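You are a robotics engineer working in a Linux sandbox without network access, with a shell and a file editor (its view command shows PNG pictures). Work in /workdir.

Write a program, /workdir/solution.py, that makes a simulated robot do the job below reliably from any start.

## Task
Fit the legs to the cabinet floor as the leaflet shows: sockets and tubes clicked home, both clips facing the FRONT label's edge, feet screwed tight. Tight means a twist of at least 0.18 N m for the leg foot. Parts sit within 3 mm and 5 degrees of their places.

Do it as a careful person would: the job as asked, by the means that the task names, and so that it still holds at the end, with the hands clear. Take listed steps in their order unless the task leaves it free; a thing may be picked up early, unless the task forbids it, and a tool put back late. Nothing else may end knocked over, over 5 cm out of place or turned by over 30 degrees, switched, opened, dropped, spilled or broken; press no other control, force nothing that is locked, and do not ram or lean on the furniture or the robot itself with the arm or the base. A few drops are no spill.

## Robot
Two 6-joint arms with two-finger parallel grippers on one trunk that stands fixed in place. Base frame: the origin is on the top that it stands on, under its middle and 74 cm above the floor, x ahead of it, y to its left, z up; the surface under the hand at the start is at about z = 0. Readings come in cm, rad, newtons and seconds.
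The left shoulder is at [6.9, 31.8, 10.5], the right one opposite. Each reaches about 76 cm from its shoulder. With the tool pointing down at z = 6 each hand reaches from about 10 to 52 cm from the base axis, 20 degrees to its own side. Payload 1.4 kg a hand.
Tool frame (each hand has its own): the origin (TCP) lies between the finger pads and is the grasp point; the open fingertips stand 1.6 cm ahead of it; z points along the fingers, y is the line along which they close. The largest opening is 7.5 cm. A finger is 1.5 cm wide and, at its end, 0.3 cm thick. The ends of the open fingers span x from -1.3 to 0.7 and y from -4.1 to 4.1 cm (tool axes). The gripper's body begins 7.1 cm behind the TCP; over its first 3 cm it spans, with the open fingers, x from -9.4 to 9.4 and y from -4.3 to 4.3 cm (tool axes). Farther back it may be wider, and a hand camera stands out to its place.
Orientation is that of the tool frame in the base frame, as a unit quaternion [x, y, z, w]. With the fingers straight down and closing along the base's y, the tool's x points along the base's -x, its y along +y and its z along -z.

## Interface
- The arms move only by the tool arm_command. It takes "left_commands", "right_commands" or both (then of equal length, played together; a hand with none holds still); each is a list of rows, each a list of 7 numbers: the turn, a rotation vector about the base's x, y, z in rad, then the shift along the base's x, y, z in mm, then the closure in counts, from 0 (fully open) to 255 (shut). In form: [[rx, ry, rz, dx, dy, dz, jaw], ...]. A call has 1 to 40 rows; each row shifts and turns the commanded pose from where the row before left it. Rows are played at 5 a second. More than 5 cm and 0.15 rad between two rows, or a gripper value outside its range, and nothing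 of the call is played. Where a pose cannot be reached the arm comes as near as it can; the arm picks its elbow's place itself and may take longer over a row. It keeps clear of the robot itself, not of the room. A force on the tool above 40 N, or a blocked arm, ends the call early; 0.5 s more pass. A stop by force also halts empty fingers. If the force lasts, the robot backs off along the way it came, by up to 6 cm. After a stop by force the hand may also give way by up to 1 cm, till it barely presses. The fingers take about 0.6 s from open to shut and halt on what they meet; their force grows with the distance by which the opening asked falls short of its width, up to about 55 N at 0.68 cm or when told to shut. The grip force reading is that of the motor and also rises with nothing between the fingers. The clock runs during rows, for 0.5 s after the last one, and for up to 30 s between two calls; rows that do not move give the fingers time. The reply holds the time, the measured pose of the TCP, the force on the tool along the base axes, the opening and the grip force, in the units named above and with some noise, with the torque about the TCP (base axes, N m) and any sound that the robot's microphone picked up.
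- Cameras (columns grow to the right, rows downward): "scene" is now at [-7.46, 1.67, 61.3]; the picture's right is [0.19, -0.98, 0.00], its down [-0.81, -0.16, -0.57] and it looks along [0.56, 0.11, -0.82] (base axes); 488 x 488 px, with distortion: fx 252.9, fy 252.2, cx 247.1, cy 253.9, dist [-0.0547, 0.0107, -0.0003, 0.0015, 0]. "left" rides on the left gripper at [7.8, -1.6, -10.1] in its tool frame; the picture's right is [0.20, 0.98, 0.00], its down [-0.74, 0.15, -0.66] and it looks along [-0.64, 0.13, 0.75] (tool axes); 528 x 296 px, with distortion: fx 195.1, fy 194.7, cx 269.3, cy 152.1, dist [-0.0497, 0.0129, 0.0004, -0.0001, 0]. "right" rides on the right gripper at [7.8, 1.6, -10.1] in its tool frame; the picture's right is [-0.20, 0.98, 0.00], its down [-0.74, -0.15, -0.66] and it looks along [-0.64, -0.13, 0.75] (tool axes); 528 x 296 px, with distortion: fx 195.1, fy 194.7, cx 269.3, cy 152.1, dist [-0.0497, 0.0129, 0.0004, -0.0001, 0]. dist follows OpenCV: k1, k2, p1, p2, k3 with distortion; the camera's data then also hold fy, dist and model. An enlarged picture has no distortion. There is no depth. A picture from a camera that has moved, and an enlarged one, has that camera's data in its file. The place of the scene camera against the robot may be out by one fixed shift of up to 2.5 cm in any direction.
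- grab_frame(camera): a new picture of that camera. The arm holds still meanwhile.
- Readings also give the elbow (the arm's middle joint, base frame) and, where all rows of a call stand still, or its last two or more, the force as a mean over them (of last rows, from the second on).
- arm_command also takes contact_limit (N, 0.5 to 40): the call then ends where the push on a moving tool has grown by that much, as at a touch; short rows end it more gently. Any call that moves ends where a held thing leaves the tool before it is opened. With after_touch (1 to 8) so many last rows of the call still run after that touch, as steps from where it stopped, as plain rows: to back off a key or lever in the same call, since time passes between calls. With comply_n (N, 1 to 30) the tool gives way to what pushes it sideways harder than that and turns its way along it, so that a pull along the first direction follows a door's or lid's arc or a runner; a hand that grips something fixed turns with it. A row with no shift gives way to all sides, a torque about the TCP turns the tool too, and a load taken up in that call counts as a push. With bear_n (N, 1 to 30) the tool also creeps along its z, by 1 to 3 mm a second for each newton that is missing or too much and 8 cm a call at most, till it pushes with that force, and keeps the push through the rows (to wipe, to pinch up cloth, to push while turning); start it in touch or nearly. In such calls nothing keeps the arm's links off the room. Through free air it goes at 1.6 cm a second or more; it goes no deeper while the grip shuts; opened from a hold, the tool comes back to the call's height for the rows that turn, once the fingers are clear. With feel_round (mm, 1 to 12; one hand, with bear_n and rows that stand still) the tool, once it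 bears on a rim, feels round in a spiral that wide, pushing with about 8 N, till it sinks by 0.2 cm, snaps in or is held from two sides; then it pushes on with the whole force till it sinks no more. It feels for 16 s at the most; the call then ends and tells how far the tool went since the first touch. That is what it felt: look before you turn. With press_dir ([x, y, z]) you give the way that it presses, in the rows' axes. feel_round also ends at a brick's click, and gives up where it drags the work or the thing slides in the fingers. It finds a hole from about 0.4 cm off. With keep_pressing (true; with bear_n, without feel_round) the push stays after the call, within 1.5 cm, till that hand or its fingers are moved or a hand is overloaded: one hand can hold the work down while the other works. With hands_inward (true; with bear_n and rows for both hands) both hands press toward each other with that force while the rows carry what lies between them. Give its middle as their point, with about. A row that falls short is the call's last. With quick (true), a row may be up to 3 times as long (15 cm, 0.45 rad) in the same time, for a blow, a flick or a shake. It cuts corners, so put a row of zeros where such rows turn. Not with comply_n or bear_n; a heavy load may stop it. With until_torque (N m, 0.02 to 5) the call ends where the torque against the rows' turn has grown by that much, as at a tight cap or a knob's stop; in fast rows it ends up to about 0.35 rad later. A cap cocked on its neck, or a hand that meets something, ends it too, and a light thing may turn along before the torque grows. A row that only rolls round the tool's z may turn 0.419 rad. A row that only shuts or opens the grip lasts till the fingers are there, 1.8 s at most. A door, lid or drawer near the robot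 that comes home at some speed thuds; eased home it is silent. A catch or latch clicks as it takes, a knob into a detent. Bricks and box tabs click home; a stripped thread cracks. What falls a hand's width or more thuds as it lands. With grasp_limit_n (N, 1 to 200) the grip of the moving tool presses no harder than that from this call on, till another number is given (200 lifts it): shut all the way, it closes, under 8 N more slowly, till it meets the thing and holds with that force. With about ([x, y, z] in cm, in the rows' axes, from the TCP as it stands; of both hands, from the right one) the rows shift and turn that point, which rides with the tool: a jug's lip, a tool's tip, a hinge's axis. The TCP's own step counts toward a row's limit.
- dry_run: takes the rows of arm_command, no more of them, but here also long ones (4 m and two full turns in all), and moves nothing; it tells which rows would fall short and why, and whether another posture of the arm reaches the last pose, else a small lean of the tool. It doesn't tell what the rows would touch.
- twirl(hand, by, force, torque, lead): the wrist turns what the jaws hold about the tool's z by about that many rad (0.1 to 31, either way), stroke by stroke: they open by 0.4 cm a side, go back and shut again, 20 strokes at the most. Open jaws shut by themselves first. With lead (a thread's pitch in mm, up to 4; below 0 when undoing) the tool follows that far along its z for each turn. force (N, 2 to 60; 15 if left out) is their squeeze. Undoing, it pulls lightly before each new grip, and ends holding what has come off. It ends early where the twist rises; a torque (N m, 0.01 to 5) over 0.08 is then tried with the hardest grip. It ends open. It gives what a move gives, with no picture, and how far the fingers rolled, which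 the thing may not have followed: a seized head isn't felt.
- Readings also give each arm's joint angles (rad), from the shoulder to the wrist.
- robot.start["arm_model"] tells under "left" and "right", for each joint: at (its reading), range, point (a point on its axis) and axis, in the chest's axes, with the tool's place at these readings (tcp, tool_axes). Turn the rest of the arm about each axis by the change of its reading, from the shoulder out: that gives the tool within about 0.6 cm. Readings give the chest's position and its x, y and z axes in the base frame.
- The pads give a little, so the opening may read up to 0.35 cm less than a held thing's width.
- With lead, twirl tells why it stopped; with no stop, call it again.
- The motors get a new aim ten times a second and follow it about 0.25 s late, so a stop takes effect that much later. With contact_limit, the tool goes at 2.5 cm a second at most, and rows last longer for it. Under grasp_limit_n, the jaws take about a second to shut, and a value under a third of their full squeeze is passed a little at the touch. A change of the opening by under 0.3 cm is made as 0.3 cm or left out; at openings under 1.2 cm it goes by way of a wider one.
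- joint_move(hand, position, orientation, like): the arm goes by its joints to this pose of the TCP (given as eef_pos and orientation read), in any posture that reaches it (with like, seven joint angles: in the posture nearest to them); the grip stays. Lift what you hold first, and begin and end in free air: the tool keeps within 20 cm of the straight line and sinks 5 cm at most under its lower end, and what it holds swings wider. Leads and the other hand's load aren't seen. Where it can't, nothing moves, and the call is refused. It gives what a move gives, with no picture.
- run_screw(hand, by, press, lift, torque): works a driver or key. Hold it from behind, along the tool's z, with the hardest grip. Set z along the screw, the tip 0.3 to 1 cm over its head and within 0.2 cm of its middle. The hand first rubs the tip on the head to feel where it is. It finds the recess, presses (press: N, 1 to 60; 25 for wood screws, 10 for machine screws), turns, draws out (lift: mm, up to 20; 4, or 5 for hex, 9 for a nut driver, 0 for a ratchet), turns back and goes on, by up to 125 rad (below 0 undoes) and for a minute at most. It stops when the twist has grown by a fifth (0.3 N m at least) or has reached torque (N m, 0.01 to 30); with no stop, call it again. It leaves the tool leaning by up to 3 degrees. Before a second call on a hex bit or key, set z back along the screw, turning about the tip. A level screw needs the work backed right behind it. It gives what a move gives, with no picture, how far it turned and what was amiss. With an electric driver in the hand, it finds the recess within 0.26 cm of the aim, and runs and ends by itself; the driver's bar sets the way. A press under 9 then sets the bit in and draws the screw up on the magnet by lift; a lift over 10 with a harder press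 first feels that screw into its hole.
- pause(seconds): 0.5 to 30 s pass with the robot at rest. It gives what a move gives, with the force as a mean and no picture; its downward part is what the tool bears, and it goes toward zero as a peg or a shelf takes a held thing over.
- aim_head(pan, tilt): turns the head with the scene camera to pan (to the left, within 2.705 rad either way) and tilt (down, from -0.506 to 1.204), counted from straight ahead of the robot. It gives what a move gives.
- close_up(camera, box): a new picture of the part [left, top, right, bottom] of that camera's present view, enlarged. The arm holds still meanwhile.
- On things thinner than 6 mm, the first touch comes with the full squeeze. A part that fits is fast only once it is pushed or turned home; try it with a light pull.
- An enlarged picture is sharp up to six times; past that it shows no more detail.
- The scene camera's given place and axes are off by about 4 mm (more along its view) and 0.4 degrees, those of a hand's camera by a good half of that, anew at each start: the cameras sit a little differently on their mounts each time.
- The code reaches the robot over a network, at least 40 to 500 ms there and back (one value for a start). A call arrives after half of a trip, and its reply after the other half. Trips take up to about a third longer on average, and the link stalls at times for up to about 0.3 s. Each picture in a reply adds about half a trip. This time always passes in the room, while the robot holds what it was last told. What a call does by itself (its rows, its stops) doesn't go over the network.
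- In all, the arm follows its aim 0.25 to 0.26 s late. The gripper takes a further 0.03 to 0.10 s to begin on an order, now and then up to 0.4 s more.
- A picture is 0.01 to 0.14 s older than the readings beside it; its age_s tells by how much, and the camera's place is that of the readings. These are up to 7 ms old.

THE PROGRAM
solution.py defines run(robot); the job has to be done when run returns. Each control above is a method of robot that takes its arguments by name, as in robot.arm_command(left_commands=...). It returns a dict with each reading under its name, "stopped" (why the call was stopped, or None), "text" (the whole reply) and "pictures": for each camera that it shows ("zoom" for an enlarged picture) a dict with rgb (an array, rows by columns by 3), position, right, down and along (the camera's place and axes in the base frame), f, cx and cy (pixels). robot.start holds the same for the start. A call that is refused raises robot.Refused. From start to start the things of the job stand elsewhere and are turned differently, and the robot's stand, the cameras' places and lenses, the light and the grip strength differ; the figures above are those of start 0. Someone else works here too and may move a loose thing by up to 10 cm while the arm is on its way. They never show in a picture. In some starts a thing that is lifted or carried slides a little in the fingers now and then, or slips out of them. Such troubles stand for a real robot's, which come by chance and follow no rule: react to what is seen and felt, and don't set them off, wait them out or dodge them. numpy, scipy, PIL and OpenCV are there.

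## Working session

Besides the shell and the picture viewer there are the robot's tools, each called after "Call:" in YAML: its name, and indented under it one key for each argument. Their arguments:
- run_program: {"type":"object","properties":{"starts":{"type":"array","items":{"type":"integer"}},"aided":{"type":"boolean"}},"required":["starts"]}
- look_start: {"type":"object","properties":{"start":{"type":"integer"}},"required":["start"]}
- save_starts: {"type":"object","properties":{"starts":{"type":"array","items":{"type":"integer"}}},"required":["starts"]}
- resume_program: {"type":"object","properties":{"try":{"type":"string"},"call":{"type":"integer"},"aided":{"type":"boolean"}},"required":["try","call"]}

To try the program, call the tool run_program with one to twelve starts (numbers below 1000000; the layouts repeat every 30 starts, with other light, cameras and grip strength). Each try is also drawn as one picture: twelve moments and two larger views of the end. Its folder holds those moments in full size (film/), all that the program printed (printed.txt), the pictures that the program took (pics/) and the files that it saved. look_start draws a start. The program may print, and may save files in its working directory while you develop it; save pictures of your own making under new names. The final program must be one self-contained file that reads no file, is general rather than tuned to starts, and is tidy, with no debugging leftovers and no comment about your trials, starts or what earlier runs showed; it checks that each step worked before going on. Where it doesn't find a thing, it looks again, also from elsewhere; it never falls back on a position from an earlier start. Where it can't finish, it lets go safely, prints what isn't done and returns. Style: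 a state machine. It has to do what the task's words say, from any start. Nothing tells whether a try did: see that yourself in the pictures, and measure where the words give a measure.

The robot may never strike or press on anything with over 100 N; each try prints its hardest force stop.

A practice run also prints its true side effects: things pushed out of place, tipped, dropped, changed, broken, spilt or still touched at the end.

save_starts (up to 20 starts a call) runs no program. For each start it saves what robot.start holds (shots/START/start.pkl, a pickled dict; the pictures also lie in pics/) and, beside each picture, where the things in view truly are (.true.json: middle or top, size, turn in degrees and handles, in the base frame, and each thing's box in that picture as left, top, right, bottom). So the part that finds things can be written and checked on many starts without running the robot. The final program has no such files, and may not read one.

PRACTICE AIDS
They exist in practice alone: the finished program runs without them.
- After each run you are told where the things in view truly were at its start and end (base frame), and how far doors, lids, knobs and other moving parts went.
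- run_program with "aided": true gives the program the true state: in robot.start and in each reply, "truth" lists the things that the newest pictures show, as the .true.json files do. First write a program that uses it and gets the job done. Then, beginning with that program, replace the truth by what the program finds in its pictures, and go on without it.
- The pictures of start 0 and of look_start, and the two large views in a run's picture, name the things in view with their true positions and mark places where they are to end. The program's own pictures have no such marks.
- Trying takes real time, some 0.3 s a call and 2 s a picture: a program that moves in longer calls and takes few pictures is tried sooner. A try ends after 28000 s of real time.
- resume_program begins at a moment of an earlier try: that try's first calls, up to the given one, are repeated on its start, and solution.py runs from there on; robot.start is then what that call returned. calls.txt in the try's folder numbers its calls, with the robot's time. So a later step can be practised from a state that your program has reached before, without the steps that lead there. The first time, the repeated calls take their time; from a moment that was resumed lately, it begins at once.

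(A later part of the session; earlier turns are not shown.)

```bash
cd /workdir && sed -n 1,270p src/k_job.py
```

```text
# ---------------------------------------------------------------- the job

MOST_SETBACKS, MOST_STEPS, MOST_CARRIES, MOST_STROKES = 25, 400, 4, 24
THREAD_LEAD = 0.3 / (2 * np.pi)
RISING_TWIST, LEAST_TWIST, TIGHT_TWIST = 0.28, 0.52, 0.95
CLIP_TOLERANCE = math.radians(3)


class Job:
    """A state machine. Each state is a method that does one step, checks it, and returns the next state."""

    def __init__(self, robot):
        self.link, self.world = Link(robot), World()
        self.arms = {side: Arm(self.link, side) for side in HANDS}
        self.eyes = Eyes(self.link, self.arms, self.world)
        self.planner = Planner(self.world, self.arms)
        self.calibration = self.calibrated = self.wides = self.tiles = self.robot_in_survey = self.unseen = None
        self.arm = self.seat = self.part = self.take = self.stand = self.hold = self.origin = self.goal = None
        self.setbacks = self.searches = self.carries = 0

    def run(self, state):
        for _ in range(MOST_STEPS):
            try:
                state = state()
            except Trouble as trouble:
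                state = self.retry(trouble, self.recover)
            if state is None:
                return
        self.give_up()

    def retry(self, reason, state=None):
        """Notes a setback and the pose that it came in, and returns the state to go on with."""
        print(f"Setback: {reason}")
        self.setbacks += 1
        if self.arm:
            self.arm.mishaps.append(self.arm.pose)
        return self.give_up if self.setbacks >= MOST_SETBACKS else state or self.choose

    # ---- moves that several states use

    def around(self, arm):
        if self.calibrated:
            return self.planner.around(arm)
        return self.planner.around(arm, floor=10.0, margin=3.0)

    def load(self):
        """Points on the held part, in the tool's frame, with the room that they need."""
        if self.hold is None:
            return None
        points = self.hold(self.part.shape.corners[::3])
        return np.c_[points, np.full(len(points), 0.5)]

    def park(self, arm):
        if not arm.is_near(arm.rest_angles) and not arm.is_near(STOWED_ANGLES):
            arm.follow(self.around(arm).route(arm.rest_angles, arm.width, self.load() if arm is self.arm else None))

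    def stow(self, arm):
        """Folds an arm back, out of the head's sight."""
        if arm.is_near(STOWED_ANGLES):
            return
        if self.world.board:
            self.park(arm)
        else:
            arm.follow(arm.rows_through([arm.angles, Surroundings(arm, []).lifted(arm.angles, 10)]))
        arm.swing(RAISED_ANGLES, STOWED_ANGLES)

    def travel(self, arm, q, opening=None):
        for other in self.arms.values():
            if other is not arm:
                self.park(other)
        self.arm = arm
        if arm.is_near(STOWED_ANGLES):
            arm.swing(RAISED_ANGLES)
        arm.follow(self.around(arm).route(q, opening or arm.width, self.load()), opening)

    def let_go(self, rise=HOVER):
        """Opens the hand and draws it straight up."""
        arm = self.arm
        arm.set_opening(opening_for(arm.width), rows=3)
        self.hold = None
        arm.go_straight(arm.pose.shifted(UP * rise))

    def put_down(self, tool):
        """Lowers the held part, near this pose of the tool, till it bears on something, and lets go."""
        arm = self.arm
        arm.go_straight(tool.shifted(UP * 0.8), step=1.2)
        for height in np.arange(0.4, -1.3, -0.3):
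            arm.step_to(tool.shifted(UP * height))
            if height < 0.2 and self.height_over(tool) > height + 0.25:
                break
        arm.exert(arm.angles, 0.0)
        self.let_go()

    def come_down(self, tool, within):
        """Brings the open hand over this pose, and then straight down to it."""
        arm = self.arm
        arm.go_straight(tool.shifted(UP * (HOVER - 0.8)), tool.shifted(UP * 0.6), step=1.6)
        arm.settle(tool.shifted(UP * 0.4), 2 * within, tries=2)
        if arm.settle(tool, within, tries=3) > 0.6:
            raise Trouble(f"the {arm.side} hand did not get down to the {self.seat.kind.name}")

    def close_on(self, pose):
        """Comes down on the part at this pose and grips it."""
        self.come_down(pose @ self.take.tool, 0.18)
        self.arm.grip(self.take.width)
        self.hold = self.take.tool.inv()

    def sight_site(self, point, without=None):
        """Where the hand sees the board against where it is thought to be; None if it has moved, and is known anew."""
        held = [Body(self.part.shape, self.arm.pose @ self.hold)] if self.hold else []
        site = self.eyes.site(self.arm, point, held, without)
        if site is None:
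            raise Trouble(f"the {self.arm.side} hand does not see the board where it was")
        if np.linalg.norm(site(point) - point) < 1.8:
            return site
        seen = site @ self.world.board
        self.world.board = upright([*seen.p[:2], BOARD_TOP], seen.yaw)
        return None

    def tool_at(self, target):
        """The tool's pose that has the held part at the target; a round part is not turned about its axis."""
        part = self.arm.pose @ self.hold
        if self.part.kind.round:
            target = Pose(turn_between(part.axis, target.axis) @ part.R, target.p)
        return target @ self.hold.inv()

    def height_over(self, tool):
        return (self.arm.pose.p - tool.p)[2]

    # ---- states: finding out where things are

    def find_board(self):
        wides = []
        for y in (self.world.board.p[1] if self.world.board else 0, 40, -40):
            wides.append(self.eyes.face(np.array([30, y, 0])))
            guess = guess_board(map_of(wides, BOARD_TOP))
            if guess:
                return guess
        raise Trouble("the cabinet floor is not in sight")

    def refit_board(self, guess):
        view = self.eyes.zoom("scene", guess.p, 25)
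        screens = self.eyes.robot_bodies()
        fit = Fit([view], [body.moved(guess @ self.world.board.inv()) for body in self.world.assembly()], guess, flat_slack(2, 0.05), screens)
        if fit.search(25).match < 0.55:
            raise Trouble("the cabinet floor cannot be made out")
        self.world.board = fit.motion @ guess

    def survey(self):
        for arm in self.arms.values():
            self.stow(arm)
        guess = self.find_board()
        if self.calibrated:
            self.refit_board(guess)
        else:
            self.calibration = Calibration(self.eyes, guess)
            self.calibration.solve()
            self.calibration.add("scene", self.eyes.wide["scene"])
            if not self.calibration.add("scene", self.eyes.zoom("scene", guess.p, 25)):
                raise Trouble("the cabinet floor cannot be made out")
        self.wides, self.tiles = [], []
        for y in guess.p[1] + np.array([42, 12, -18, -48]):
            self.wides.append(self.eyes.face(np.array([28, y, 0])))
            self.tiles += [(spot, self.eyes.zoom("scene", spot, 25)) for spot in grid([15, 48], [y], [2])]
        self.robot_in_survey = self.eyes.robot_bodies()
        return self.take_stock if self.calibrated else self.calibrate

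    def locate_leaflet(self):
        """Finds the leaflet; where none is seen, the room behind the board is kept clear all the same."""
        board = self.world.board
        found = (find_leaflet(self.eyes.placed("scene", self.wides[k]), board) for k in (1, 2))
        self.world.leaflet = next(filter(None, found), upright([board.p[0] + 16, board.p[1], 0]))

    def calibrate(self):
        for view in self.wides:
            self.calibration.add("scene", view, self.robot_in_survey)
        self.world.board = self.calibration.board
        self.locate_leaflet()
        for arm in self.arms.values():
            sightings = 0
            for q in self.planner.calibration_tour(arm, self.around(arm)):
                self.travel(arm, q, FULL_OPENING)
                sightings += self.calibration.add(arm.side, self.eyes.look(arm.side), [self.eyes.fingers(arm, 0.4)])
                self.world.board = self.calibration.board
            if sightings < 4:
                raise Trouble(f"the {arm.side} hand saw the cabinet floor only {sightings} times")
        self.calibrated = True
        return self.take_stock

    def take_stock(self):
        world, robot = self.world, self.robot_in_survey
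        self.locate_leaflet()
        world.holder = find_holder([self.eyes.placed("scene", view) for view in self.wides])
        tiles = [(spot, self.eyes.placed("scene", view)) for spot, view in self.tiles]
        world.parts = find_parts(tiles, world, world.assembly() + world.furniture() + robot)
        self.unseen = Unseen(world)
        self.unseen.strike(self.wides[1].pose.p, robot)
        self.searches = 0
        return self.choose

    def search(self):
        """Looks with a hand's camera where missing parts may be."""
        self.searches += 1
        arm, q = self.planner.next_outlook(self.unseen, self.arm)
        self.travel(arm, q, FULL_OPENING)
        camera = self.eyes.placed(arm.side, self.eyes.wide[arm.side]).pose
        found = self.eyes.parts(arm, self.world.missing(self.world.parts), camera.p + 32 * camera.axis)
        self.world.parts = merged(self.world, self.world.parts + found)
        self.unseen.strike(camera.p, self.eyes.robot_bodies(), camera)
        return self.choose

    def choose(self):
        world = self.world
        self.seat = seat = next((seat for seat in world.seats if seat.state != "fast"), None)
        if seat is None:
            return self.inspect
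        if seat.state == "loose":
            return self.screw if seat.kind is FOOT else self.regrip
        at_hand = [part for part in world.parts if part.kind is seat.kind]
        if world.missing(world.parts) and self.searches < (4 if at_hand else 14):
            return self.search
        if not at_hand:
            raise Trouble(f"no {seat.kind.name} is in sight")
        if self.part not in at_hand:
            self.part = self.planner.choose_part(seat)
        self.take, self.stand = self.planner.plan_pick(self.part, seat)
        return self.pick

    # ---- states: handling a part

    def pick(self):
        arm, part, world = self.take.arm, self.part, self.world
        self.travel(arm, arm.angles_for((part.pose @ self.take.tool).shifted(UP * HOVER)), self.take.opening)
        seen, match = self.eyes.part(arm, part)
        if match < 0.62:
            for other in self.eyes.parts(arm, [part.kind], part.middle, without=part):
                pose, other_match = self.eyes.part(arm, other, without=part)
                if other_match > match + 0.04:
                    seen, match = pose, other_match
        if match < 0.45:
            world.parts.remove(part)
            raise Trouble(f"the {part.kind.name} is no longer at {part.middle.round(1)}")
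        change = seen @ part.pose.inv()
        if np.linalg.norm(change(part.middle) - part.middle) > 1.6 or np.linalg.norm(rotvec(change.R)) > 0.25:
            part.pose = seen
            return self.choose
        self.close_on(seen)
        world.parts.remove(part)
        self.origin, self.carries = arm.pose, 0
        arm.go_straight(arm.pose.shifted(UP * HOVER))
        return self.carry

    def carry(self):
        """Takes the held part over its seat, or over a stand where it can be taken anew."""
        arm, part, width = self.arm, self.part, self.take.width
        self.carries += 1
        if self.carries > MOST_CARRIES:
            return self.put_back
        tool = self.planner.plan_put(arm, part, self.hold, width, None if self.stand else self.seat, self.stand)
        if tool is None:
            tool, self.stand = self.planner.plan_set_down(arm, part, self.hold, width, self.seat)
        if tool is None:
            return self.put_back
        self.travel(arm, arm.angles_for(tool.shifted(UP * (3.0 if self.stand else part.kind.depth + 2))))
        return self.set_down if self.stand else self.align

    def hold_has_changed(self):
        """Measures the hold anew, and tells whether the part has slid so far that the plan for it is void."""
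        if not self.arm.holds(self.take.width):
```

```bash
cd /workdir && sed -n 271,520p src/k_job.py; cat src/z_run.py; cat tools/mk.sh tools/sub.py; ls tools
```

```text
            raise Trouble(f"the {self.part.kind.name} has left the {self.arm.side} hand")
        before, self.hold = self.hold, self.eyes.held(self.arm, self.part.kind, self.hold)
        change = self.hold @ before.inv()
        return np.linalg.norm(change.p) > 1.2 or np.linalg.norm(rotvec(change.R)) > 0.15

    def set_down(self):
        arm, part = self.arm, self.part
        if self.hold_has_changed():
            return self.carry
        site = self.eyes.site(arm, self.stand.p, [Body(part.shape, arm.pose @ self.hold)])
        usable = site and np.linalg.norm(site(self.stand.p) - self.stand.p) < 1.5
        tool = self.tool_at(site @ self.stand if usable else self.stand)
        self.put_down(tool)
        part.pose, self.stand = self.stand, None
        self.world.parts.append(part)
        return self.choose

    def put_back(self):
        """Lets a part that cannot be placed as it is held down where it came from."""
        lowest = (self.origin @ self.hold)(self.part.shape.corners)[:, 2].min()
        tool = self.origin.shifted(UP * (self.world.level(self.origin.p) - lowest))
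        self.travel(self.arm, self.arm.angles_for(tool.shifted(UP * 3.0)))
        self.put_down(tool)
        return self.survey

    def align(self):
        """Brings the held part over its seat, by what the hand's camera sees of both."""
        arm, kind = self.arm, self.part.kind
        for _ in range(4):
            home = self.world.board @ self.seat.home
            site = None if self.hold_has_changed() else self.sight_site(home(UP * kind.depth))
            if site is None:
                return self.carry
            self.goal = self.tool_at(site @ home)
            error = self.goal @ arm.pose.inv()
            near = np.linalg.norm((self.goal.p - arm.pose.p)[:2]) < 0.5 and np.linalg.norm(rotvec(error.R)) < 0.04
            arm.go_straight(self.goal.shifted(UP * (kind.depth + 0.9)), step=1.0)
            if near:
                return self.insert
        raise Trouble(f"the {kind.name} could not be brought over its seat")

    def enter(self, goal):
        """Lowers the held part in small steps, each mending the last one's error; tells whether it found the way in."""
        arm, kind = self.arm, self.part.kind
        way_in = min(1.0, kind.depth - kind.loose)
        inside = goal.shifted(UP * (kind.depth - way_in))
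        arm.step_to(goal.shifted(UP * (kind.depth + 0.5)))
        for _ in range(4):
            arm.step_to(goal.shifted(UP * (kind.depth + 0.2)))
            if np.linalg.norm((arm.pose.p - goal.p)[:2]) < 0.13:
                break
        for share in (0.2, 0.6, 1.0):
            level = goal.shifted(UP * (kind.depth - share * way_in))
            arm.step_to(level)
            if self.height_over(level) > 0.3:
                break
        if self.height_over(inside) > 0.45 * way_in:
            arm.bear([arm.angles_for(inside)] * 2, 4.0)
        return self.height_over(inside) <= 0.45 * way_in

    def slide_down(self):
        """Slides a part that has found the way in down to where it rests, wiggling it if it sticks."""
        arm, rest = self.arm, self.goal.shifted(UP * (self.part.kind.loose - 0.1))
        if self.height_over(rest) > 0.38:
            arm.bear(arm.straight_path(rest, step=0.7), 2.0)
        for radius, push in ((0.2, 5.0), (0.4, 8.0)):
            if self.height_over(rest) > 0.38:
                circle = [rest.shifted(radius * turn_about(UP, angle) @ AHEAD) for angle in np.arange(0, 7, 0.7)]
                arm.bear([arm.angles_for(pose) for pose in circle + [rest]], push)
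        return self.height_over(rest) <= 0.38

    def insert(self):
        arm, seat, kind = self.arm, self.seat, self.part.kind
        self.link.sounds.clear()
        asides = [np.zeros(3)] + [0.33 * turn_about(UP, angle) @ AHEAD for angle in np.radians([0, 180, 60, 240, 120, 300])]
        self.goal = next(filter(self.enter, map(self.goal.shifted, asides)), None)
        if self.goal is None or not self.slide_down() or not arm.holds(self.take.width):
            raise Trouble(f"{seat} did not go in")
        seat.state = "loose"
        if kind is CLIP:
            return self.set_clip
        if kind is not FOOT and press_costs(arm, self.goal[None], spare=0.04)[0] < NO_WAY:
            return self.press
        arm.exert(arm.angles, 0.0)
        self.let_go()
        return self.choose

    def regrip(self):
        """Takes a part anew where it sits, to push it home or to turn it."""
        seat = self.seat
        self.part = Part(seat.kind, self.world.board @ seat.pose)
        self.take = self.planner.plan_regrip(seat, self.part.pose)
        arm = self.take.arm
        self.travel(arm, arm.angles_for((self.part.pose @ self.take.tool).shifted(UP * HOVER)), self.take.opening)
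        site = self.sight_site(self.part.middle, without=seat)
        if site is None:
            return self.regrip
        height, yaw, match = self.sight_seated(site)
        home = site @ self.world.board @ seat.home
        self.close_on(home @ upright(UP * height, yaw))
        self.goal = home @ self.take.tool
        self.link.sounds.clear()
        return self.set_clip if seat.kind is CLIP else self.press

    def sight_seated(self, site):
        seat, arm = self.seat, self.arm
        middle = (site @ self.world.board @ seat.pose)(seat.kind.shape.middle)
        view = self.eyes.zoom(arm.side, middle, seat.kind.shape.radius + 1.5)
        height, yaw, match = self.eyes.seated(view, seat, site, [self.eyes.fingers(arm)])
        if match < 0.4:
            seat.state = "empty"
            raise Trouble(f"{seat} is not in its seat")
        return height, yaw, match

    def press(self):
        """Pushes a socket or a tube down, harder and harder, till it clicks."""
        arm, q = self.arm, self.arm.angles_for(self.goal)
        for force in PRESS_FORCES:
            if self.link.heard_snap() or arm.exert(q, force)["stopped"]:
                break
        arm.exert(q, 0.0)
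        self.let_go()
        if not self.link.heard_snap():
            return self.retry(f"{self.seat} did not click")
        self.seat.state = "fast"
        return self.choose

    def set_clip(self):
        """Seats the clip on the tube's collar, facing the front, and looks at it."""
        arm, seat = self.arm, self.seat
        arm.bear(arm.straight_path(self.goal), 6.0)
        arm.exert(arm.angles, 0.0)
        self.let_go(CLIP.depth + 1.5)
        site = self.sight_site((self.world.board @ seat.home).p, without=seat) or Pose()
        height, seat.yaw, _ = self.sight_seated(site)
        if abs(seat.yaw) < CLIP_TOLERANCE and height < 0.2:
            seat.state = "fast"
        return self.choose

    def screw(self):
        """Turns a foot down, stroke by stroke, till it stops; tightens it, and looks whether it is down."""
        seat = self.seat
        arm, lean, first, last = self.planner.plan_strokes(seat)
        centre = (self.world.board @ seat.home)(UP * FOOT.grips[0].height)
        start = Pose(tool_turn(first, lean), centre)
        self.travel(arm, self.around(arm).lifted(arm.angles_for(start.shifted(UP * FOOT.loose)), 4.0), FULL_OPENING)
        site = self.sight_site(centre, without=seat)
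        if site is None:
            return self.screw
        tight = self.turn_down(site @ start, first - last, self.sight_seated(site)[0])
        arm.set_opening(FULL_OPENING, rows=2)
        arm.follow(arm.rows_through([arm.angles, self.around(arm).lifted(arm.angles, 4.0)], step=2.0))
        if self.sight_seated(self.sight_site(centre, without=seat) or Pose())[0] > 0.17 or not tight:
            return self.retry(f"{seat} is not tight yet")
        seat.state = "fast"
        return self.choose

    def turn_down(self, start, sweep, height):
        """Turns a foot that stands so high clockwise, in strokes that begin at start; tells whether it came to a stop.
        The strokes are quick while the foot is surely free, and then feel for its stop."""
        arm, turned = self.arm, 0.0

        def stroke(end, sink, step):
            shares = eased(math.ceil(abs(end - turned) / step + 2))
            tools = Pose(turn_about(-UP, turned + shares * (end - turned)) @ start.R,
                         start.p + np.outer(np.maximum(height - shares * sink, 0), UP))
            return [arm.angles_for(tools[k]) for k in range(len(shares))]

        self.come_down(start.shifted(UP * height), 0.4)
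        for _ in range(MOST_STROKES):
            sink = THREAD_LEAD * (sweep - turned)
            free = height - sink > 0.12
            arm.grip(FOOT.grips[0].width, 22)
            pace = dict(quick=True) if free else dict(until_torque=0.35)
            stopped = arm.bear(stroke(sweep, sink, 0.26 if free else 0.135), 3.0, **pace)["stopped"]
            if (stopped or arm.read("moment")[2] > RISING_TWIST) and self.tighten():
                return True
            reached = sweep / 2 + wrap(-Pose(arm.pose.R @ start.R.T).yaw - sweep / 2)
            height, turned = height - THREAD_LEAD * (reached - turned), reached
            arm.set_opening(FULL_OPENING, rows=2)
            if height < -0.45:
                break
            back = 0.0 if sweep - turned < 0.6 else turned
            arm.follow(stroke(back, 0.0, 0.26), quick=True)
            turned = back
        return False

    def tighten(self):
        """Twists the foot with the hardest grip, and tells whether it held against the twist."""
        arm = self.arm
        arm.grip(FOOT.grips[0].width)
        for _ in range(5):
            arm.exert(arm.angles, 6.0, TIGHT_TWIST)
            if not RISING_TWIST < arm.read("moment")[2] < LEAST_TWIST:
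                break
        return arm.read("moment")[2] >= LEAST_TWIST

    # ---- states: ending and mending

    def inspect(self):
        """With the hands clear, looks at each leg's foot and clip."""
        world = self.world
        for arm in self.arms.values():
            self.park(arm)
        self.refit_board(self.find_board())
        robot = self.eyes.robot_bodies()
        for leg, hole in enumerate(world.board(HOLES)):
            view = self.eyes.zoom("scene", hole + UP * 6, 8)
            site = Fit([view], world.assembly(), Pose(None, hole), LOCAL_SLACK, robot).search(15).motion
            for seat in world.seats:
                if seat.leg == leg and seat.kind in (CLIP, FOOT):
                    height, seat.yaw, match = self.eyes.seated(view, seat, site, robot)
                    if match > 0.45 and (height > 0.3 or abs(seat.yaw) > 1.5 * CLIP_TOLERANCE):
                        seat.state = "loose"
        if any(seat.state != "fast" for seat in world.seats):
            return self.choose
        print("Done: all four legs are fitted.")
        return None

    def recover(self):
        """Gets the hand clear after a setback. A part that is still held is carried on; else everything is looked at anew."""
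        arm = self.arm
        if arm is None:
            return self.survey
        if self.hold and arm.holds(self.take.width) and self.seat.state == "empty":
            arm.follow(arm.rows_through([arm.angles, self.around(arm).lifted(arm.angles, self.part.kind.depth + 2)], step=2.0))
            self.refit_board(self.find_board())
            return self.carry
        self.hold = None
        if not arm.is_near(STOWED_ANGLES):
            arm.set_opening(max(arm.width, opening_for(self.take.width) if self.take else 0), rows=2)
            arm.follow(arm.rows_through([arm.angles, self.around(arm).lifted(arm.angles, HOVER)], step=2.0))
        return self.survey

    def give_up(self):
        try:
            if self.hold and self.seat.state == "empty" and self.arm.holds(self.take.width):
                self.put_back()
            if self.arm and self.arm.jaw > 250:
                self.let_go()
            for arm in self.arms.values() if self.world.board else ():
                self.park(arm)
        except Trouble as trouble:
            print(f"The hands could not be cleared: {trouble}")
        print("Not done: " + ", ".join(str(seat) for seat in self.world.seats if seat.state != "fast") + ".")


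def run(robot):
    job = Job(robot)
    job.run(job.survey)
#!/bin/bash
# mk.sh ['python lines'] : dev build;  mk.sh final : clean build
cd /workdir
if [ "$1" = final ]; then cat src/[a-z]_*.py > solution.py; else (cat src/[a-y]_*.py tools/dev.py; echo "$1") > solution.py; fi
python3 -c "import ast;ast.parse(open('solution.py').read())"
def sub(f,a,b,n=1):
    f='/workdir/src/'+f; s=open(f).read(); assert s.count(a)>=1,(f,a)
    assert n==0 or s.count(a)==1,('many',f,a)
    open(f,'w').write(s.replace(a,b))
_a.py
_e.py
an1.py
an10.py
an11.py
an12.py
an2.py
an3.py
an4.py
an5.py
an6.py
an7.py
an8.py
an9.py
dev.py
e1.py
e2.py
e3.py
e4.py
e5.py
exp_base.py
kin0.py
lib.py
mk.sh
reach.py
refine.py
show.py
sub.py
sum.py
surv.py
t12.py
t13.py
t14.py
t15.py
t16.py
t17.py
t18.py
t19.py
t20.py
t21.py
tfind.py
tile.py
tplan.py
truth.py
tsite.py
```

```bash
cd /workdir && cat tools/dev.py tools/sum.py tools/tplan.py tools/lib.py tools/t19.py tools/t18.py
```

```text
# ================= development wrapper (not part of the final program)
import pickle, time, builtins, os, io, traceback
np.set_printoptions(precision=2, suppress=True, linewidth=200)
_logf = open('log.txt', 'w', buffering=1)
def print(*a, **k): builtins.print(*a, file=_logf, **k)
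_G = globals(); _N = [0]; _J = [None]; _STATE = ['']
def _t(): return _J[0].link.readings['t'] if _J[0] else 0
def _names():
    d = {id(v): k for k, v in _G.items() if isinstance(v, (type, Kind, Shape)) and not k.startswith('_') and getattr(v, '__module__', None) == Pose.__module__}
    d.update({id(k.shape): n + '.shape' for n, k in _G.items() if isinstance(k, Kind) and not n.startswith('_')}); return d
class _P(pickle.Pickler):
    def persistent_id(s, o): return 'robot' if o is s.robot else s.names.get(id(o))
class _U(pickle.Unpickler):
    def persistent_load(s, n): return s.robot if n == 'robot' else eval(n, _G)
def _dump(obj, name):
    with open(name, 'wb') as f:
        p = _P(f); p.robot = _J[0].link.robot; p.names = _names(); p.dispatch_table = {View: lambda v: (object.__new__, (View,), {k: x for k, x in v.__dict__.items() if k in ('rgb', 'size', 'told', 'pose', 'focal', 'centre', 'dist')})} if False else {}
        p.dump(obj)
View.__getstate__ = lambda v: {k: x for k, x in v.__dict__.items() if k in ('rgb', 'size', 'told', 'pose', 'focal', 'centre', 'dist')}
_T = []; _B = [None]
def _truth(job):
    for t in _T:
        if 'cabinet' in t['name']: _B[0] = upright([*t['centre'][:2], 2], math.radians(t['yaw'] + 90))
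    if not _B[0] or not job.hold: return ''
    part = job.arm.pose @ job.hold; c = part(job.part.shape.middle)
    ts = [t for t in _T if job.part.kind.name in t['name']]
    if not ts: return ''
    t = min(ts, key=lambda t: np.linalg.norm(t['centre'] - c)); home = (_B[0] @ job.seat.home)(job.part.shape.middle)
    return 'true off %s thought %s yaw %s' % ((10 * (t['centre'] - home)).round(0), (10 * (c - (job.goal @ job.hold)(job.part.shape.middle))).round(1), t['yaw'])
_call = Link.call
def _c(self, control, **kw):
    _N[0] += 1; r = _call(self, control, **kw)
    if r.get('truth') and control in ('grab_frame', 'close_up'): _T[:] = r['truth']
    if control not in ('grab_frame', 'close_up'):
        extra = [l for l in r['text'].split('\n') if l and not l.startswith(('left_', 'right_', 'chest', 'head pan', 't:', 'right joints', 'left joints', 'taken', 'stops so far'))]
        if extra or r['stopped']: print('      ~', _N[0], r['t'], control, r['stopped'], ' | '.join(extra)[:260])
    return r
Link.call = _c
def _fs(f): return 'm%.2f n%d %s' % (f.match, f.count, (f.state * [10, 10, 10, 57.3, 57.3, 57.3]).round(1))
_FITS = []
_refine = Fit.refine
def _r(self, *a, **k):
    if self not in _FITS: _FITS.append(self)
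    del _FITS[:-12]
    return _refine(self, *a, **k)
Fit.refine = _r
_K = [0]
def _shot(f, tag):
    _K[0] += 1; ims = []
    for v in f.views:
        im = (255 * (v.rgb[..., ::-1] / 255.) ** 0.7).astype(np.uint8); p, d = seen_edges(v, [b.moved(f.motion) for b in f.bodies], f.screens, 4)
        for u in np.round(v.project(p)).astype(int): im[u[1], u[0]] = (0, 0, 255)
        ims.append(im)
    if SAVE: _dump((f.views, [b.moved(f.motion) for b in f.bodies], f.screens), 'f%03d_%s.pkl' % (_K[0], tag))
    cv2.imwrite('f%03d_%s.png' % (_K[0], tag), np.hstack(ims)); return 'f%03d' % _K[0]
def _wrap(cls, name):
    fn = getattr(cls, name)
    def w(self, *a, **k):
        _FITS.clear(); fits = _FITS
        try: return fn(self, *a, **k)
        finally:
            if fits:
                g = [f for f in fits if f.slack.max() < 1e-4]; fits = [f for f in fits if f not in g]
                f = max(fits, key=lambda f: f.match); print('    ', name, _fs(f), '(%d)' % len(fits), _shot(f, name), *['o%.2f/%d' % (x.match, x.count) for x in g])
    setattr(cls, name, w)
for _n in ('part', 'held', 'site', 'seated'): _wrap(Eyes, _n)
_wrap(Calibration, 'add')
def _after(cls, name, say):
    fn = getattr(cls, name)
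    def w(self, *a, **k):
        r = fn(self, *a, **k); print('    ', name, say(self, r, *a)); return r
    setattr(cls, name, w)
def _ft(a): return 'F%s M%s w%s' % (a.read('ft_force'), a.read('moment'), a.width)
def _err(a, P): return np.r_[(a.pose.p - P.p) * 10, np.degrees(rotvec(a.pose.R @ P.R.T))].round(1)
_after(Arm, 'exert', lambda a, r, q, *x: '%s %s %s' % (x, _err(a, a.kin.forward(q)), _ft(a)))
_after(Arm, 'bear', lambda a, r, path, *x: '%s %s %s' % (x, _err(a, a.kin.forward(path[-1])), _ft(a)))
_after(Arm, 'settle', lambda a, r, g, *x: _err(a, g))
_after(Job, 'enter', lambda j, r, g: '%s %s %s' % (r, _err(j.arm, g), _ft(j.arm)))
_follow = Arm.follow; _dragf = open('drag.txt', 'w', buffering=1)
def _f(a, path, opening=None, **k):
    before = a.angles; _follow(a, path, opening, **k); e = np.vstack([before, path])[-4:]
    builtins.print(int(a.side == 'left'), len(path), int(a.jaw > 250), *np.r_[a.angles, e[-1] - e[0], a.angles - before, a.aim - a.motor_angles, a.angles - path[-1]].round(4), file=_dragf)
Arm.follow = _f
_after(Arm, 'grip', lambda a, r, *x: _ft(a))
def _tilt(P): return round(math.degrees(math.acos(np.clip(-P.axis[2], -1, 1))))
def _state(name):
    fn = getattr(Job, name)
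    def w(self):
        _J[0] = self; c0 = time.process_time()
        if name not in ('choose',): _dump((name, self), ('stock%04d.pkl' if name == 'take_stock' else 's%04d.pkl') % _N[0])
        info = ''
        if name == 'pick': info = '%s %s at %s tilt %d grasp %d w%.1f tool %d stand %s' % (self.take.arm.side, self.seat, self.part.middle.round(1), 180 - _tilt(self.part.pose), _tilt(self.take.tool), self.take.width, _tilt(self.part.pose @ self.take.tool), self.stand and self.stand.p)
        if name == 'insert': info = _truth(self)
        if name in ('screw', 'regrip'): info = str(self.seat)
        if name != 'choose': print('[%d] t=%.0f %s %s' % (_N[0], _t(), name.upper(), info))
        r = fn(self)
        if name in ('take_stock', 'search'):
            w_ = self.world; print('     board', w_.board.p, round(w_.board.yaw, 3), 'leaflet', w_.leaflet.p, 'holder', w_.holder and w_.holder.p)
            print('     ', [(p.kind.name, *p.middle[:2].round(1).tolist(), 180 - _tilt(p.pose), round(float(p.score), 2)) for p in w_.parts], 'cpu %.1f' % (time.process_time() - c0))
        if name == 'take_stock': self.wides = self.tiles = None
        if name in ('recover', 'put_back') and _T: print('      truth', [(t['name'].split()[-1], *np.round(t['centre'], 1).tolist(), t.get('tilt')) for t in _T if 'holder' not in t['name']])
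        if name == 'calibrate':
            for a in self.arms.values(): print('     ', a.side, np.degrees(a.offsets), a.mount_error.p)
            print('      head', self.eyes.head_shift, 'rms', np.sqrt(np.mean(self.calibration.residuals(self.calibration.state)[39:] ** 2)).round(2))
        if STOP and STOP(self, name): return None
        return r
    w.__name__ = name; setattr(Job, name, w)
for _n in 'survey calibrate take_stock search choose pick carry set_down put_back align insert regrip press set_clip screw inspect recover give_up'.split(): _state(_n)
RESUME = STOP = AS = SAVE = None
def run(robot):
    try:
        if RESUME:
            u = _U(open('/workdir/runs/' + RESUME, 'rb')); u.robot = robot; name, job = u.load(); _J[0] = job; _N[0] = int(RESUME[-8:-4])
            job.link.readings.update(robot.start); job.__dict__ = {'origin': None, 'carries': 0, **job.__dict__}; job.run(getattr(job, AS or name))
        else:
            job = Job(robot); job.run(job.survey)
        print('END t=%.0f setbacks %d cpu %.0f' % (_t(), job.setbacks, time.process_time()))
        builtins.print('t=%.0f setbacks %d fast %d' % (_t(), job.setbacks, sum(s.state == 'fast' for s in job.world.seats)))
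    except Exception:
        print(traceback.format_exc()); builtins.print(traceback.format_exc()[-400:])
"sum.py RUNPREFIX... [-cN]: setbacks with context"
import sys,glob,re
c=int(next((a[2:] for a in sys.argv if a.startswith('-c')),2))
for a in sys.argv[1:]:
  if a.startswith('-'): continue
  for run in sorted(glob.glob('/workdir/runs/'+a+'*')):
    try: L=[l.rstrip() for l in open(run+'/log.txt')]
    except FileNotFoundError: continue
    n=lambda w: sum(bool(re.match(r'\[\d+\] t=\d+ '+w,l)) for l in L)
    print('==',run.split('/')[-1],' '.join('%s %d'%(w.lower(),n(w)) for w in 'SURVEY SEARCH PICK SET_DOWN REGRIP SCREW PUT_BACK'.split() if n(w)),'miss',sum('enter False' in l for l in L),'|',' '.join(x[:150] for x in L[-2:] if not x.startswith(' ')))
    k=0
    for i,l in enumerate(L):
        if k>=8: break
        if l.startswith(('Setback','Traceback')) or ('~' in l and not re.search('None (heard: snap|stops so|.{4,5} hand out.*short by 0.0 cm)|torque grew',l)):
            k+=1; st=next((x for x in L[i::-1] if x.startswith('[')),'')
            if l.startswith('Setback'):
                print('  ',st[:130])
                for x in L[max(0,i-c):i]:
                    if not x.startswith('['): print('     ',x.strip()[:150])
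            print('    >',l.strip()[:170])
from lib import *
import glob
NM={'leg socket':SOCKET,'leg tube':TUBE,'leg foot':FOOT,'toe kick clip':CLIP}
def layout(s):
    T={}
    for fn in glob.glob(f'../shots/{s}/pics/*.true.json'):
        for t in json.load(open(fn))['things']: T[(t['name'],tuple(t['centre']))]=t
    for fn in glob.glob(f'../runs/017_start{s}/log.pkl'):
        for e in pickle.load(open(fn,'rb')):
            for t in e['truth']: T[(t['name'],tuple(t['centre']))]=t
    W=World()
    for t in T.values():
        c=np.array(t['centre']); y=np.radians(t['yaw'])
        if 'cabinet' in t['name']: W.board=upright([*c[:2],2]); W.leaflet=upright([c[0]+18.5,c[1],0])
        if 'holder' in t['name']: W.holder=upright([*c[:2],2.2],y)
        if t['name'] in NM:
            k=NM[t['name']]; z=max(0,t['foot_top_z'][0])
            if k is CLIP: P=upright([c[0]-.75*np.sin(y),c[1]+.75*np.cos(y),0],y-np.pi/2)
            elif t['tilt']>20: P=upright([*c[:2],0],y+np.pi)@k.postures[1]
            else: P=upright([*c[:2],z])
            W.parts.append(Part(k,P))
    return W
class FakeRobot:
    def __init__(s,n): s.start=pickle.load(open(f'../shots/{n}/start.pkl','rb'))
def setq(a,q): a.link.readings[a.side+'_joint angles']=a.kin.to_reading(q)
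def tilt(P): return round(math.degrees(math.acos(min(1,-P.axis[2]))))
def sim(s,verbose=False):
    W=layout(s); link=Link(FakeRobot(s)); arms={h:Arm(link,h) for h in HANDS}; PL=Planner(W,arms); out=[]; rows=0; t0=time.time()
    for a in arms.values(): setq(a,a.rest_angles)
    def go(a,P,op,load=None):
        nonlocal rows
        q=a.angles_for(P); r=PL.around(a).route(q,op,load); rows+=len(r); setq(a,q)
    for seat in W.seats:
        k=seat.kind; G=grasps_of(k); line=''
        if not [p for p in W.parts if p.kind is k]: seat.state='fast'; out.append('-'); continue
        try:
            part=PL.choose_part(seat)
            for n in range(5):
                tk,stand=PL.plan_pick(part,seat); a=tk.arm; tool=part.pose@tk.tool; hold=tk.tool.inv(); w=tk.width
                go(a,tool.shifted(UP*HOVER),opening_for(w)); W.parts.remove(part)
                put=PL.plan_put(a,part,hold,w,None if stand else seat,stand)
                go(a,put.shifted(UP*(HOVER if stand else k.depth+2)),w,np.c_[hold(k.shape.corners[::4]),np.full(len(k.shape.corners[::4]),.5)])
                line+='%s%d/%d>%d'%(a.side[0].upper(),tilt(tk.tool),tilt(tool),tilt(put))
                if not stand: break
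                line+='@%d,%d '%tuple(stand.p[:2]); part.pose=stand; W.parts.append(part)
            seat.state='loose'
            if k in(SOCKET,TUBE) and press_costs(a,put[None])[0]>=NO_WAY:
                tk=PL.plan_regrip(seat,W.board@seat.pose); line+=' re%s%d'%(tk.arm.side[0].upper(),tilt(tk.tool))
            if k is FOOT:
                a,lean,h0,h1=PL.plan_strokes(seat); line+=' s%s%d:%.1f'%(a.side[0].upper(),round(np.degrees(lean)),h0-h1)
        except Trouble as e: line+=' !!'+str(e); W.parts=[p for p in W.parts if p is not part]
        seat.state='fast'; out.append(line)
    print(s,W.board.p[:2],'%.0fs'%(time.time()-t0),'rows',rows)
    for a,b in ((0,4),(4,8),(8,10),(10,14)): print('    ',' | '.join(out[a:b]))
if __name__=='__main__':
    for k in KINDS: t0=time.time(); g=grasps_of(k); print(k.name,len(g.widths),g.families.max()+1,round(time.time()-t0,2))
    for s in map(int,sys.argv[1:]): sim(s)
import glob,os
_src=''.join(open(f).read() for f in sorted(glob.glob('/workdir/src/[a-y]_*.py')))
open('/tmp/libsrc.py','w').write(_src)
exec(compile(_src,'/tmp/libsrc.py','exec'))
import pickle,json,sys,time
np.set_printoptions(precision=3,suppress=True,linewidth=170)
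from tile import tile
def readpose(e,h): return Pose(Rotation.from_quat(e['read'][h+'_orientation']).as_matrix(),e['read'][h+'_eef_pos'])
def draw(view,bodies,screens=(),scale=1,gamma=0.7,col=(0,0,255),gap=4,im=None):
    if im is None:
        im=(255*(view.rgb[...,::-1]/255.)**gamma).astype(np.uint8)
        im=cv2.resize(im,None,fx=scale,fy=scale,interpolation=cv2.INTER_CUBIC)
    if bodies:
        p,d=seen_edges(view,bodies,screens,gap)
        for u in (view.project(p)+.5)*scale-.5: im[int(round(u[1])),int(round(u[0]))]=col; im[int(round(u[1])),int(round(u[0]))+1]=col if scale>1 else im[int(round(u[1])),int(round(u[0]))+1]
    return im
def kins():
    d=pickle.load(open('/workdir/shots/1/start.pkl','rb'))
    return {h:Kinematics(d['arm_model'][h],[0,0,10.5]) for h in HANDS}
def perr(A,B):
    "A relative to B in world axes: mm, deg"
    return np.r_[(A.p-B.p)*10,np.degrees(rotvec(A.R@B.R.T))]
_G=globals()
class _U(pickle.Unpickler):
    def find_class(s,m,n): return _G[n] if n in _G and not m.startswith(('numpy','builtins')) else super().find_class(m,n)
    def persistent_load(s,n): return None if n=='robot' else eval(n,_G)
def unp(pattern):
    return _U(open(sorted(glob.glob('/workdir/runs/'+pattern))[0],'rb')).load()
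def crop(view,bodies,screens=(),size=700,r=None,dots=True,gamma=0.6):
    b=bodies[0]; c=view.project(b.middle); r=r or b.shape.radius*view.scale_at(b.middle)*1.05; k=size/2/r
    M=np.array([[k,0,size/2-k*c[0]],[0,k,size/2-k*c[1]]])
    im=cv2.warpAffine((255*(view.rgb[...,::-1]/255.)**gamma).astype(np.uint8),M,(size,size),flags=cv2.INTER_CUBIC)
    if dots:
        p,d=seen_edges(view,bodies,screens,5)
        for u in view.project(p)@M[:,:2].T+M[:,2]: cv2.circle(im,(int(round(u[0])),int(round(u[1]))),1,(0,0,255),-1)
    return im
from lib import *
print('body guard cases')
for f in ('036_start16/s0090.pkl','036_start31/s0389.pkl','036_start7/s0085.pkl','036_start9/s0402.pkl'):
    name,job=unp(f); a=job.take.arm; T=job.part.pose@job.take.tool; q=a.angles_for(T); S=Surroundings(a,[],floor=-99)
    for nm,qq in (('true',q),('motor',q-a.offsets)):
        joints,_,tools=a.kin.chain(qq[None]); hand=hand_points(np.array([job.take.opening]))[0]; pts=tools(hand[:,:3])[0]; base,sh,el=joints[0,:3]
        root=base*[1,1,0]; g=np.linalg.norm(pts-root-UP*np.clip(pts[:,2:],0,11),axis=1)-5.2-hand[:,3]; k=np.argmin(g)
        up=unit(el-sh); al=np.clip((pts-sh)@up,0,26.4); g2=np.linalg.norm(pts-sh-al[:,None]*up,axis=1)-4.6-hand[:,3]; k2=np.argmin(g2)
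        pl=arm_base(a.kin)[0].gap(pts)-hand[:,3]; k3=np.argmin(pl)
        print(f,nm,qq.round(2),'base %.1f'%g[k],hand[k],'upper %.1f'%g2[k2],hand[k2],'plate %.1f'%pl[k3],hand[k3],'tcp',(tools.p[0]-base).round(1))
print('screw cases')
for f in ('036_start7/s0467.pkl','036_start13/s0589.pkl'):
    name,job=unp(f); a,lean,first,last=job.planner.plan_strokes(job.seat); c=(job.world.board@job.seat.home)(UP*3.9); st=Pose(tool_turn(first,lean),c)
    print(a.side,lean,first-last,a.offsets)
    for h in (0,0.9,2,3,4,5.1):
        P=st.shifted(UP*h); print(h,a.solve(P.R,P.p),a.angles_for(P,0.25))
from lib import *
import re
def inner(grow):
    g=grid(np.arange(-6,1.5,0.1),np.arange(-4,2.3,0.1)); x,z=g.T
    return g[(x<0.75+grow)&(z<1.65+grow)&((x-(0.85*z-1.85))/1.31>-grow)]
for run in ('036_start4','036_start11','036_start19','036_start5','036_start13','036_start14','036_start16','032_start2','032_start3','032_start18','032_start17','031_start0'):
    L=open('../runs/%s/log.txt'%run).read().split('\n'); seen=set()
    for i,l in enumerate(L):
        m=re.match(r'\[(\d+)\] t=\d+ PICK .* tube at .* tilt 84',l)
        if not m: continue
        res=next(x for x in L[i:] if 'grip F' in x or 'Setback' in x or '] t=' in x and x!=l)
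        name,job=unp('%s/s%04d.pkl'%(run,int(m.group(1)))); T=job.take.tool
        key=(tuple(T.p.round(1)[2:]),round(T.axis[2],2),round(T.R[2,0],2),res[:8])
        if key in seen: continue
        seen.add(key)
        for grow in np.arange(-1,2.01,0.1):
            g=inner(grow); pts=np.c_[g[:,0],np.full(len(g),1.78),g[:,1]]
            if TUBE.shape.gap(T(pts)).min()<0: break
        print(run,m.group(1),'p',T.p.round(1),'z.z %.2f x.z %.2f'%(T.axis[2],T.R[2,0]),'free margin %.1f'%grow,res.strip()[-32:])
```

```bash
cd /workdir && python3 tools/sum.py 036_start4 036_start11 036_start19 036_start7 | cut -c1-260 | head -120
```

```text
== 036_start4 survey 25 pick 21 set_down 1 regrip 1 miss 0 | Not done: the front right tube, the front left clip, the front right clip, the back left foot, the front left foot, the back right foot, the front rig END t=1418 setbacks 25 cpu 441
   [152] t=240 PICK right the back left tube at [ 47.3 -46.1   2.1] tilt 84 grasp 90 w3.4 tool 6 stand [14.21  9.81  1.67]
      settle [-1.   0.6 -1.3 -0.1  0.   0.2]
      settle [-0.4  0.4  0.6 -0.1  0.1  0.2]
    > Setback: the right hand closed to 4.0 cm, not to 3.4 cm
   [186] t=284 PICK right the back left tube at [ 47.2 -45.7   2.1] tilt 84 grasp 90 w3.4 tool 6 stand [14.21  9.81  1.67]
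      settle [ 0.3  1.  -1.2 -0.1  0.2  0.5]
      settle [ 0.3 -0.1 -0.3 -0.1 -0.  -0. ]
    > Setback: the right hand closed to 3.99 cm, not to 3.4 cm
   [219] t=341 PICK right the back left tube at [ 47.4 -46.2   2.1] tilt 84 grasp 90 w3.4 tool 6 stand [14.21  9.81  1.67]
      settle [-1.2  0.2  2.2 -0.2  0.1  0.1]
      settle [-0.1  0.2 -0.6  0.   0.2  0.2]
    > Setback: the right hand closed to 4.05 cm, not to 3.4 cm
    > ~ 260 432.9 arm_command stopped in row 5 (right hand): the held thing left the tool; the commanded pose is now the measured one stopped in row 5 (right hand): the held th
   [259] t=430 CARRY
      ~ 260 432.9 arm_command stopped in row 5 (right hand): the held thing left the tool; the commanded pose is now the measured one stopped in row 5 (righ
    > Setback: the right arm was stopped: stopped in row 5 (right hand): the held thing left the tool; the commanded pose is now the measured one
   [286] t=456 PICK right the back left tube at [ 47.4 -46.4   2.1] tilt 84 grasp 90 w3.4 tool 6 stand [14.21  9.81  1.67]
      settle [ 0.6 -0.1  3.4 -0.3 -0.4  0.3]
      settle [-0.8  0.2 -0.6  0.   0.2 -0.2]
    > Setback: the right hand closed to 3.98 cm, not to 3.4 cm
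   [319] t=513 PICK right the back left tube at [ 47.5 -47.2   2.1] tilt 84 grasp 90 w3.4 tool 16 stand [14.21  9.81  1.67]
      settle [-0.5  0.4  3.1  0.1 -0.2  0. ]
      settle [-0.7  0.5  0.4  0.1 -0.3 -0. ]
    > Setback: the right hand closed to 4.0 cm, not to 3.4 cm
   [352] t=570 PICK right the back left tube at [ 47.7 -47.4   2.1] tilt 84 grasp 90 w3.4 tool 6 stand [14.21  9.81  1.67]
      settle [ 1.2 -0.8  1.4 -0.2 -0.5  0.2]
      settle [ 0.2 -0.2 -0.2  0.   0.  -0. ]
    > Setback: the right hand closed to 4.04 cm, not to 3.4 cm
== 036_start11 survey 3 pick 8 put_back 1 miss 0 | Not done: the front left tube, the back right tube, the front right tube, the front left clip, the front right clip, the back left foot, the front lef END t=602 setbacks 25 cpu 77
   [61] t=71 PICK right the back left socket at [24.8 13.3  1.8] tilt 0 grasp 20 w4.3 tool 20 stand None
      part m0.10 n464 [-0.9  7.8  1.3  0.2  0.1 -0. ] (1) f019
    > Setback: the socket is no longer at [24.8 13.3  1.8]
   [189] t=262 PICK right the back left tube at [ 50.1 -45.4   2.1] tilt 84 grasp 52 w3.4 tool 32 stand None
      settle [-1.2  0.9 -1.6  0.3  0.5  0.1]
      settle [-0.6 -0.5  1.9  0.1  0.2 -0.1]
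    > Setback: the right hand closed to 4.0 cm, not to 3.4 cm
   [265] t=370 INSERT true off [-3. -2. 38.] thought [ 0.2 -1.  32. ] yaw 160.0
      bear (5.0,) [-1.2 -0.7 12.7 -1.7 -1.6  0.7] F[-1.1, -6.3, 10.1] M[0.22, 0.13, 0.09] w3.25
      bear (8.0,) [-1.2 -0.7 12.2 -1.7 -1.4  0.9] F[0.5, -4.8, 13.0] M[0.12, 0.15, 0.18] w3.25
    > Setback: the front left tube did not go in
   [273] t=382 RECOVER
      Setback: the front left tube did not go in
    > Setback: the cabinet floor is not in sight
   [280] t=390 RECOVER
      Setback: the cabinet floor is not in sight
    > Setback: the cabinet floor is not in sight
   [287] t=398 RECOVER
      Setback: the cabinet floor is not in sight
    > Setback: the cabinet floor is not in sight
   [294] t=406 RECOVER
      Setback: the cabinet floor is not in sight
    > Setback: the cabinet floor is not in sight
   [301] t=414 RECOVER
      Setback: the cabinet floor is not in sight
    > Setback: the cabinet floor is not in sight
== 036_start19 survey 4 pick 19 set_down 2 regrip 1 screw 4 miss 4 | Done: all four legs are fitted. END t=1313 setbacks 3 cpu 146
   [181] t=279 PICK right the back left tube at [ 17.8 -47.4   2.1] tilt 84 grasp 52 w3.4 tool 32 stand None
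      settle [-0.3 -1.   2.1 -0.   0.1 -0.3]
      settle [-1.3  0.7 -0.1 -0.  -0.1 -0. ]
    > Setback: the right hand closed to 4.0 cm, not to 3.4 cm
   [214] t=321 PICK right the back left tube at [ 18.  -47.4   2.1] tilt 84 grasp 52 w3.4 tool 32 stand None
      settle [-1.   0.8  1.3 -0.1  0.   0.4]
      settle [ 1.2  0.2 -0.3  0.1  0.2  0. ]
    > Setback: the right hand closed to 3.96 cm, not to 3.4 cm
   [246] t=375 PICK right the back left tube at [ 18.1 -47.3   2.1] tilt 84 grasp 52 w3.4 tool 32 stand None
      settle [-0.8  0.2  1.6  0.   0.   0.3]
      settle [ 0.2  0.1 -0.5 -0.  -0.1 -0.1]
    > Setback: the right hand closed to 3.96 cm, not to 3.4 cm
    > ~ 443 708.1 arm_command None the left forearm leant on something, up to 5 N
== 036_start7 survey 4 search 2 pick 16 set_down 1 screw 5 miss 0 | Done: all four legs are fitted. END t=1130 setbacks 3 cpu 136
    > ~ 88 145.1 arm_command None left hand out of reach, approached as far as the arm can: row 3 (row 3: the arm would meet the robot's body; short by 0.5 cm and 0.0 rad)
   [85] t=140 PICK left the front left socket at [13.  19.6  1.8] tilt 0 grasp 0 w4.3 tool 0 stand None
      part m0.73 n475 [-3.8 -2.   0.1  0.6  0.5  0. ] (1) f022
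      ~ 88 145.1 arm_command None left hand out of reach, approached as far as the arm can: row 3 (row 3: the arm would meet the robot's body; short by 0.5 
    > Setback: the left arm was stopped: something is in its way
    > ~ 472 733.0 arm_command None right hand out of reach, approached as far as the arm can: row 1 (row 1: joint 4, 6 at its end (1 is at the shoulder); short by 1.2 cm and 0.
   [467] t=726 SCREW the front left foot
      settle [ -3.  -11.   22.3  -3.9  -0.4   3.9]
      settle [ -3.7 -11.2  22.8  -4.1  -0.4   4. ]
    > Setback: the right hand did not get down to the foot
    > ~ 479 740.3 arm_command None right hand out of reach, approached as far as the arm can: row 1 (row 1: joint 4, 6 at its end (1 is at the shoulder); short by 2.4 cm and 0.
    > ~ 483 744.9 arm_command None right hand out of reach, approached as far as the arm can: row 2 (row 2: joint 4, 6 at its end (1 is at the shoulder); short by 2.5 cm and 0.
   [479] t=740 SURVEY
      ~ 483 744.9 arm_command None right hand out of reach, approached as far as the arm can: row 2 (row 2: joint 4, 6 at its end (1 is at the shoulder); sh
    > Setback: the right arm was stopped: something is in its way
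```

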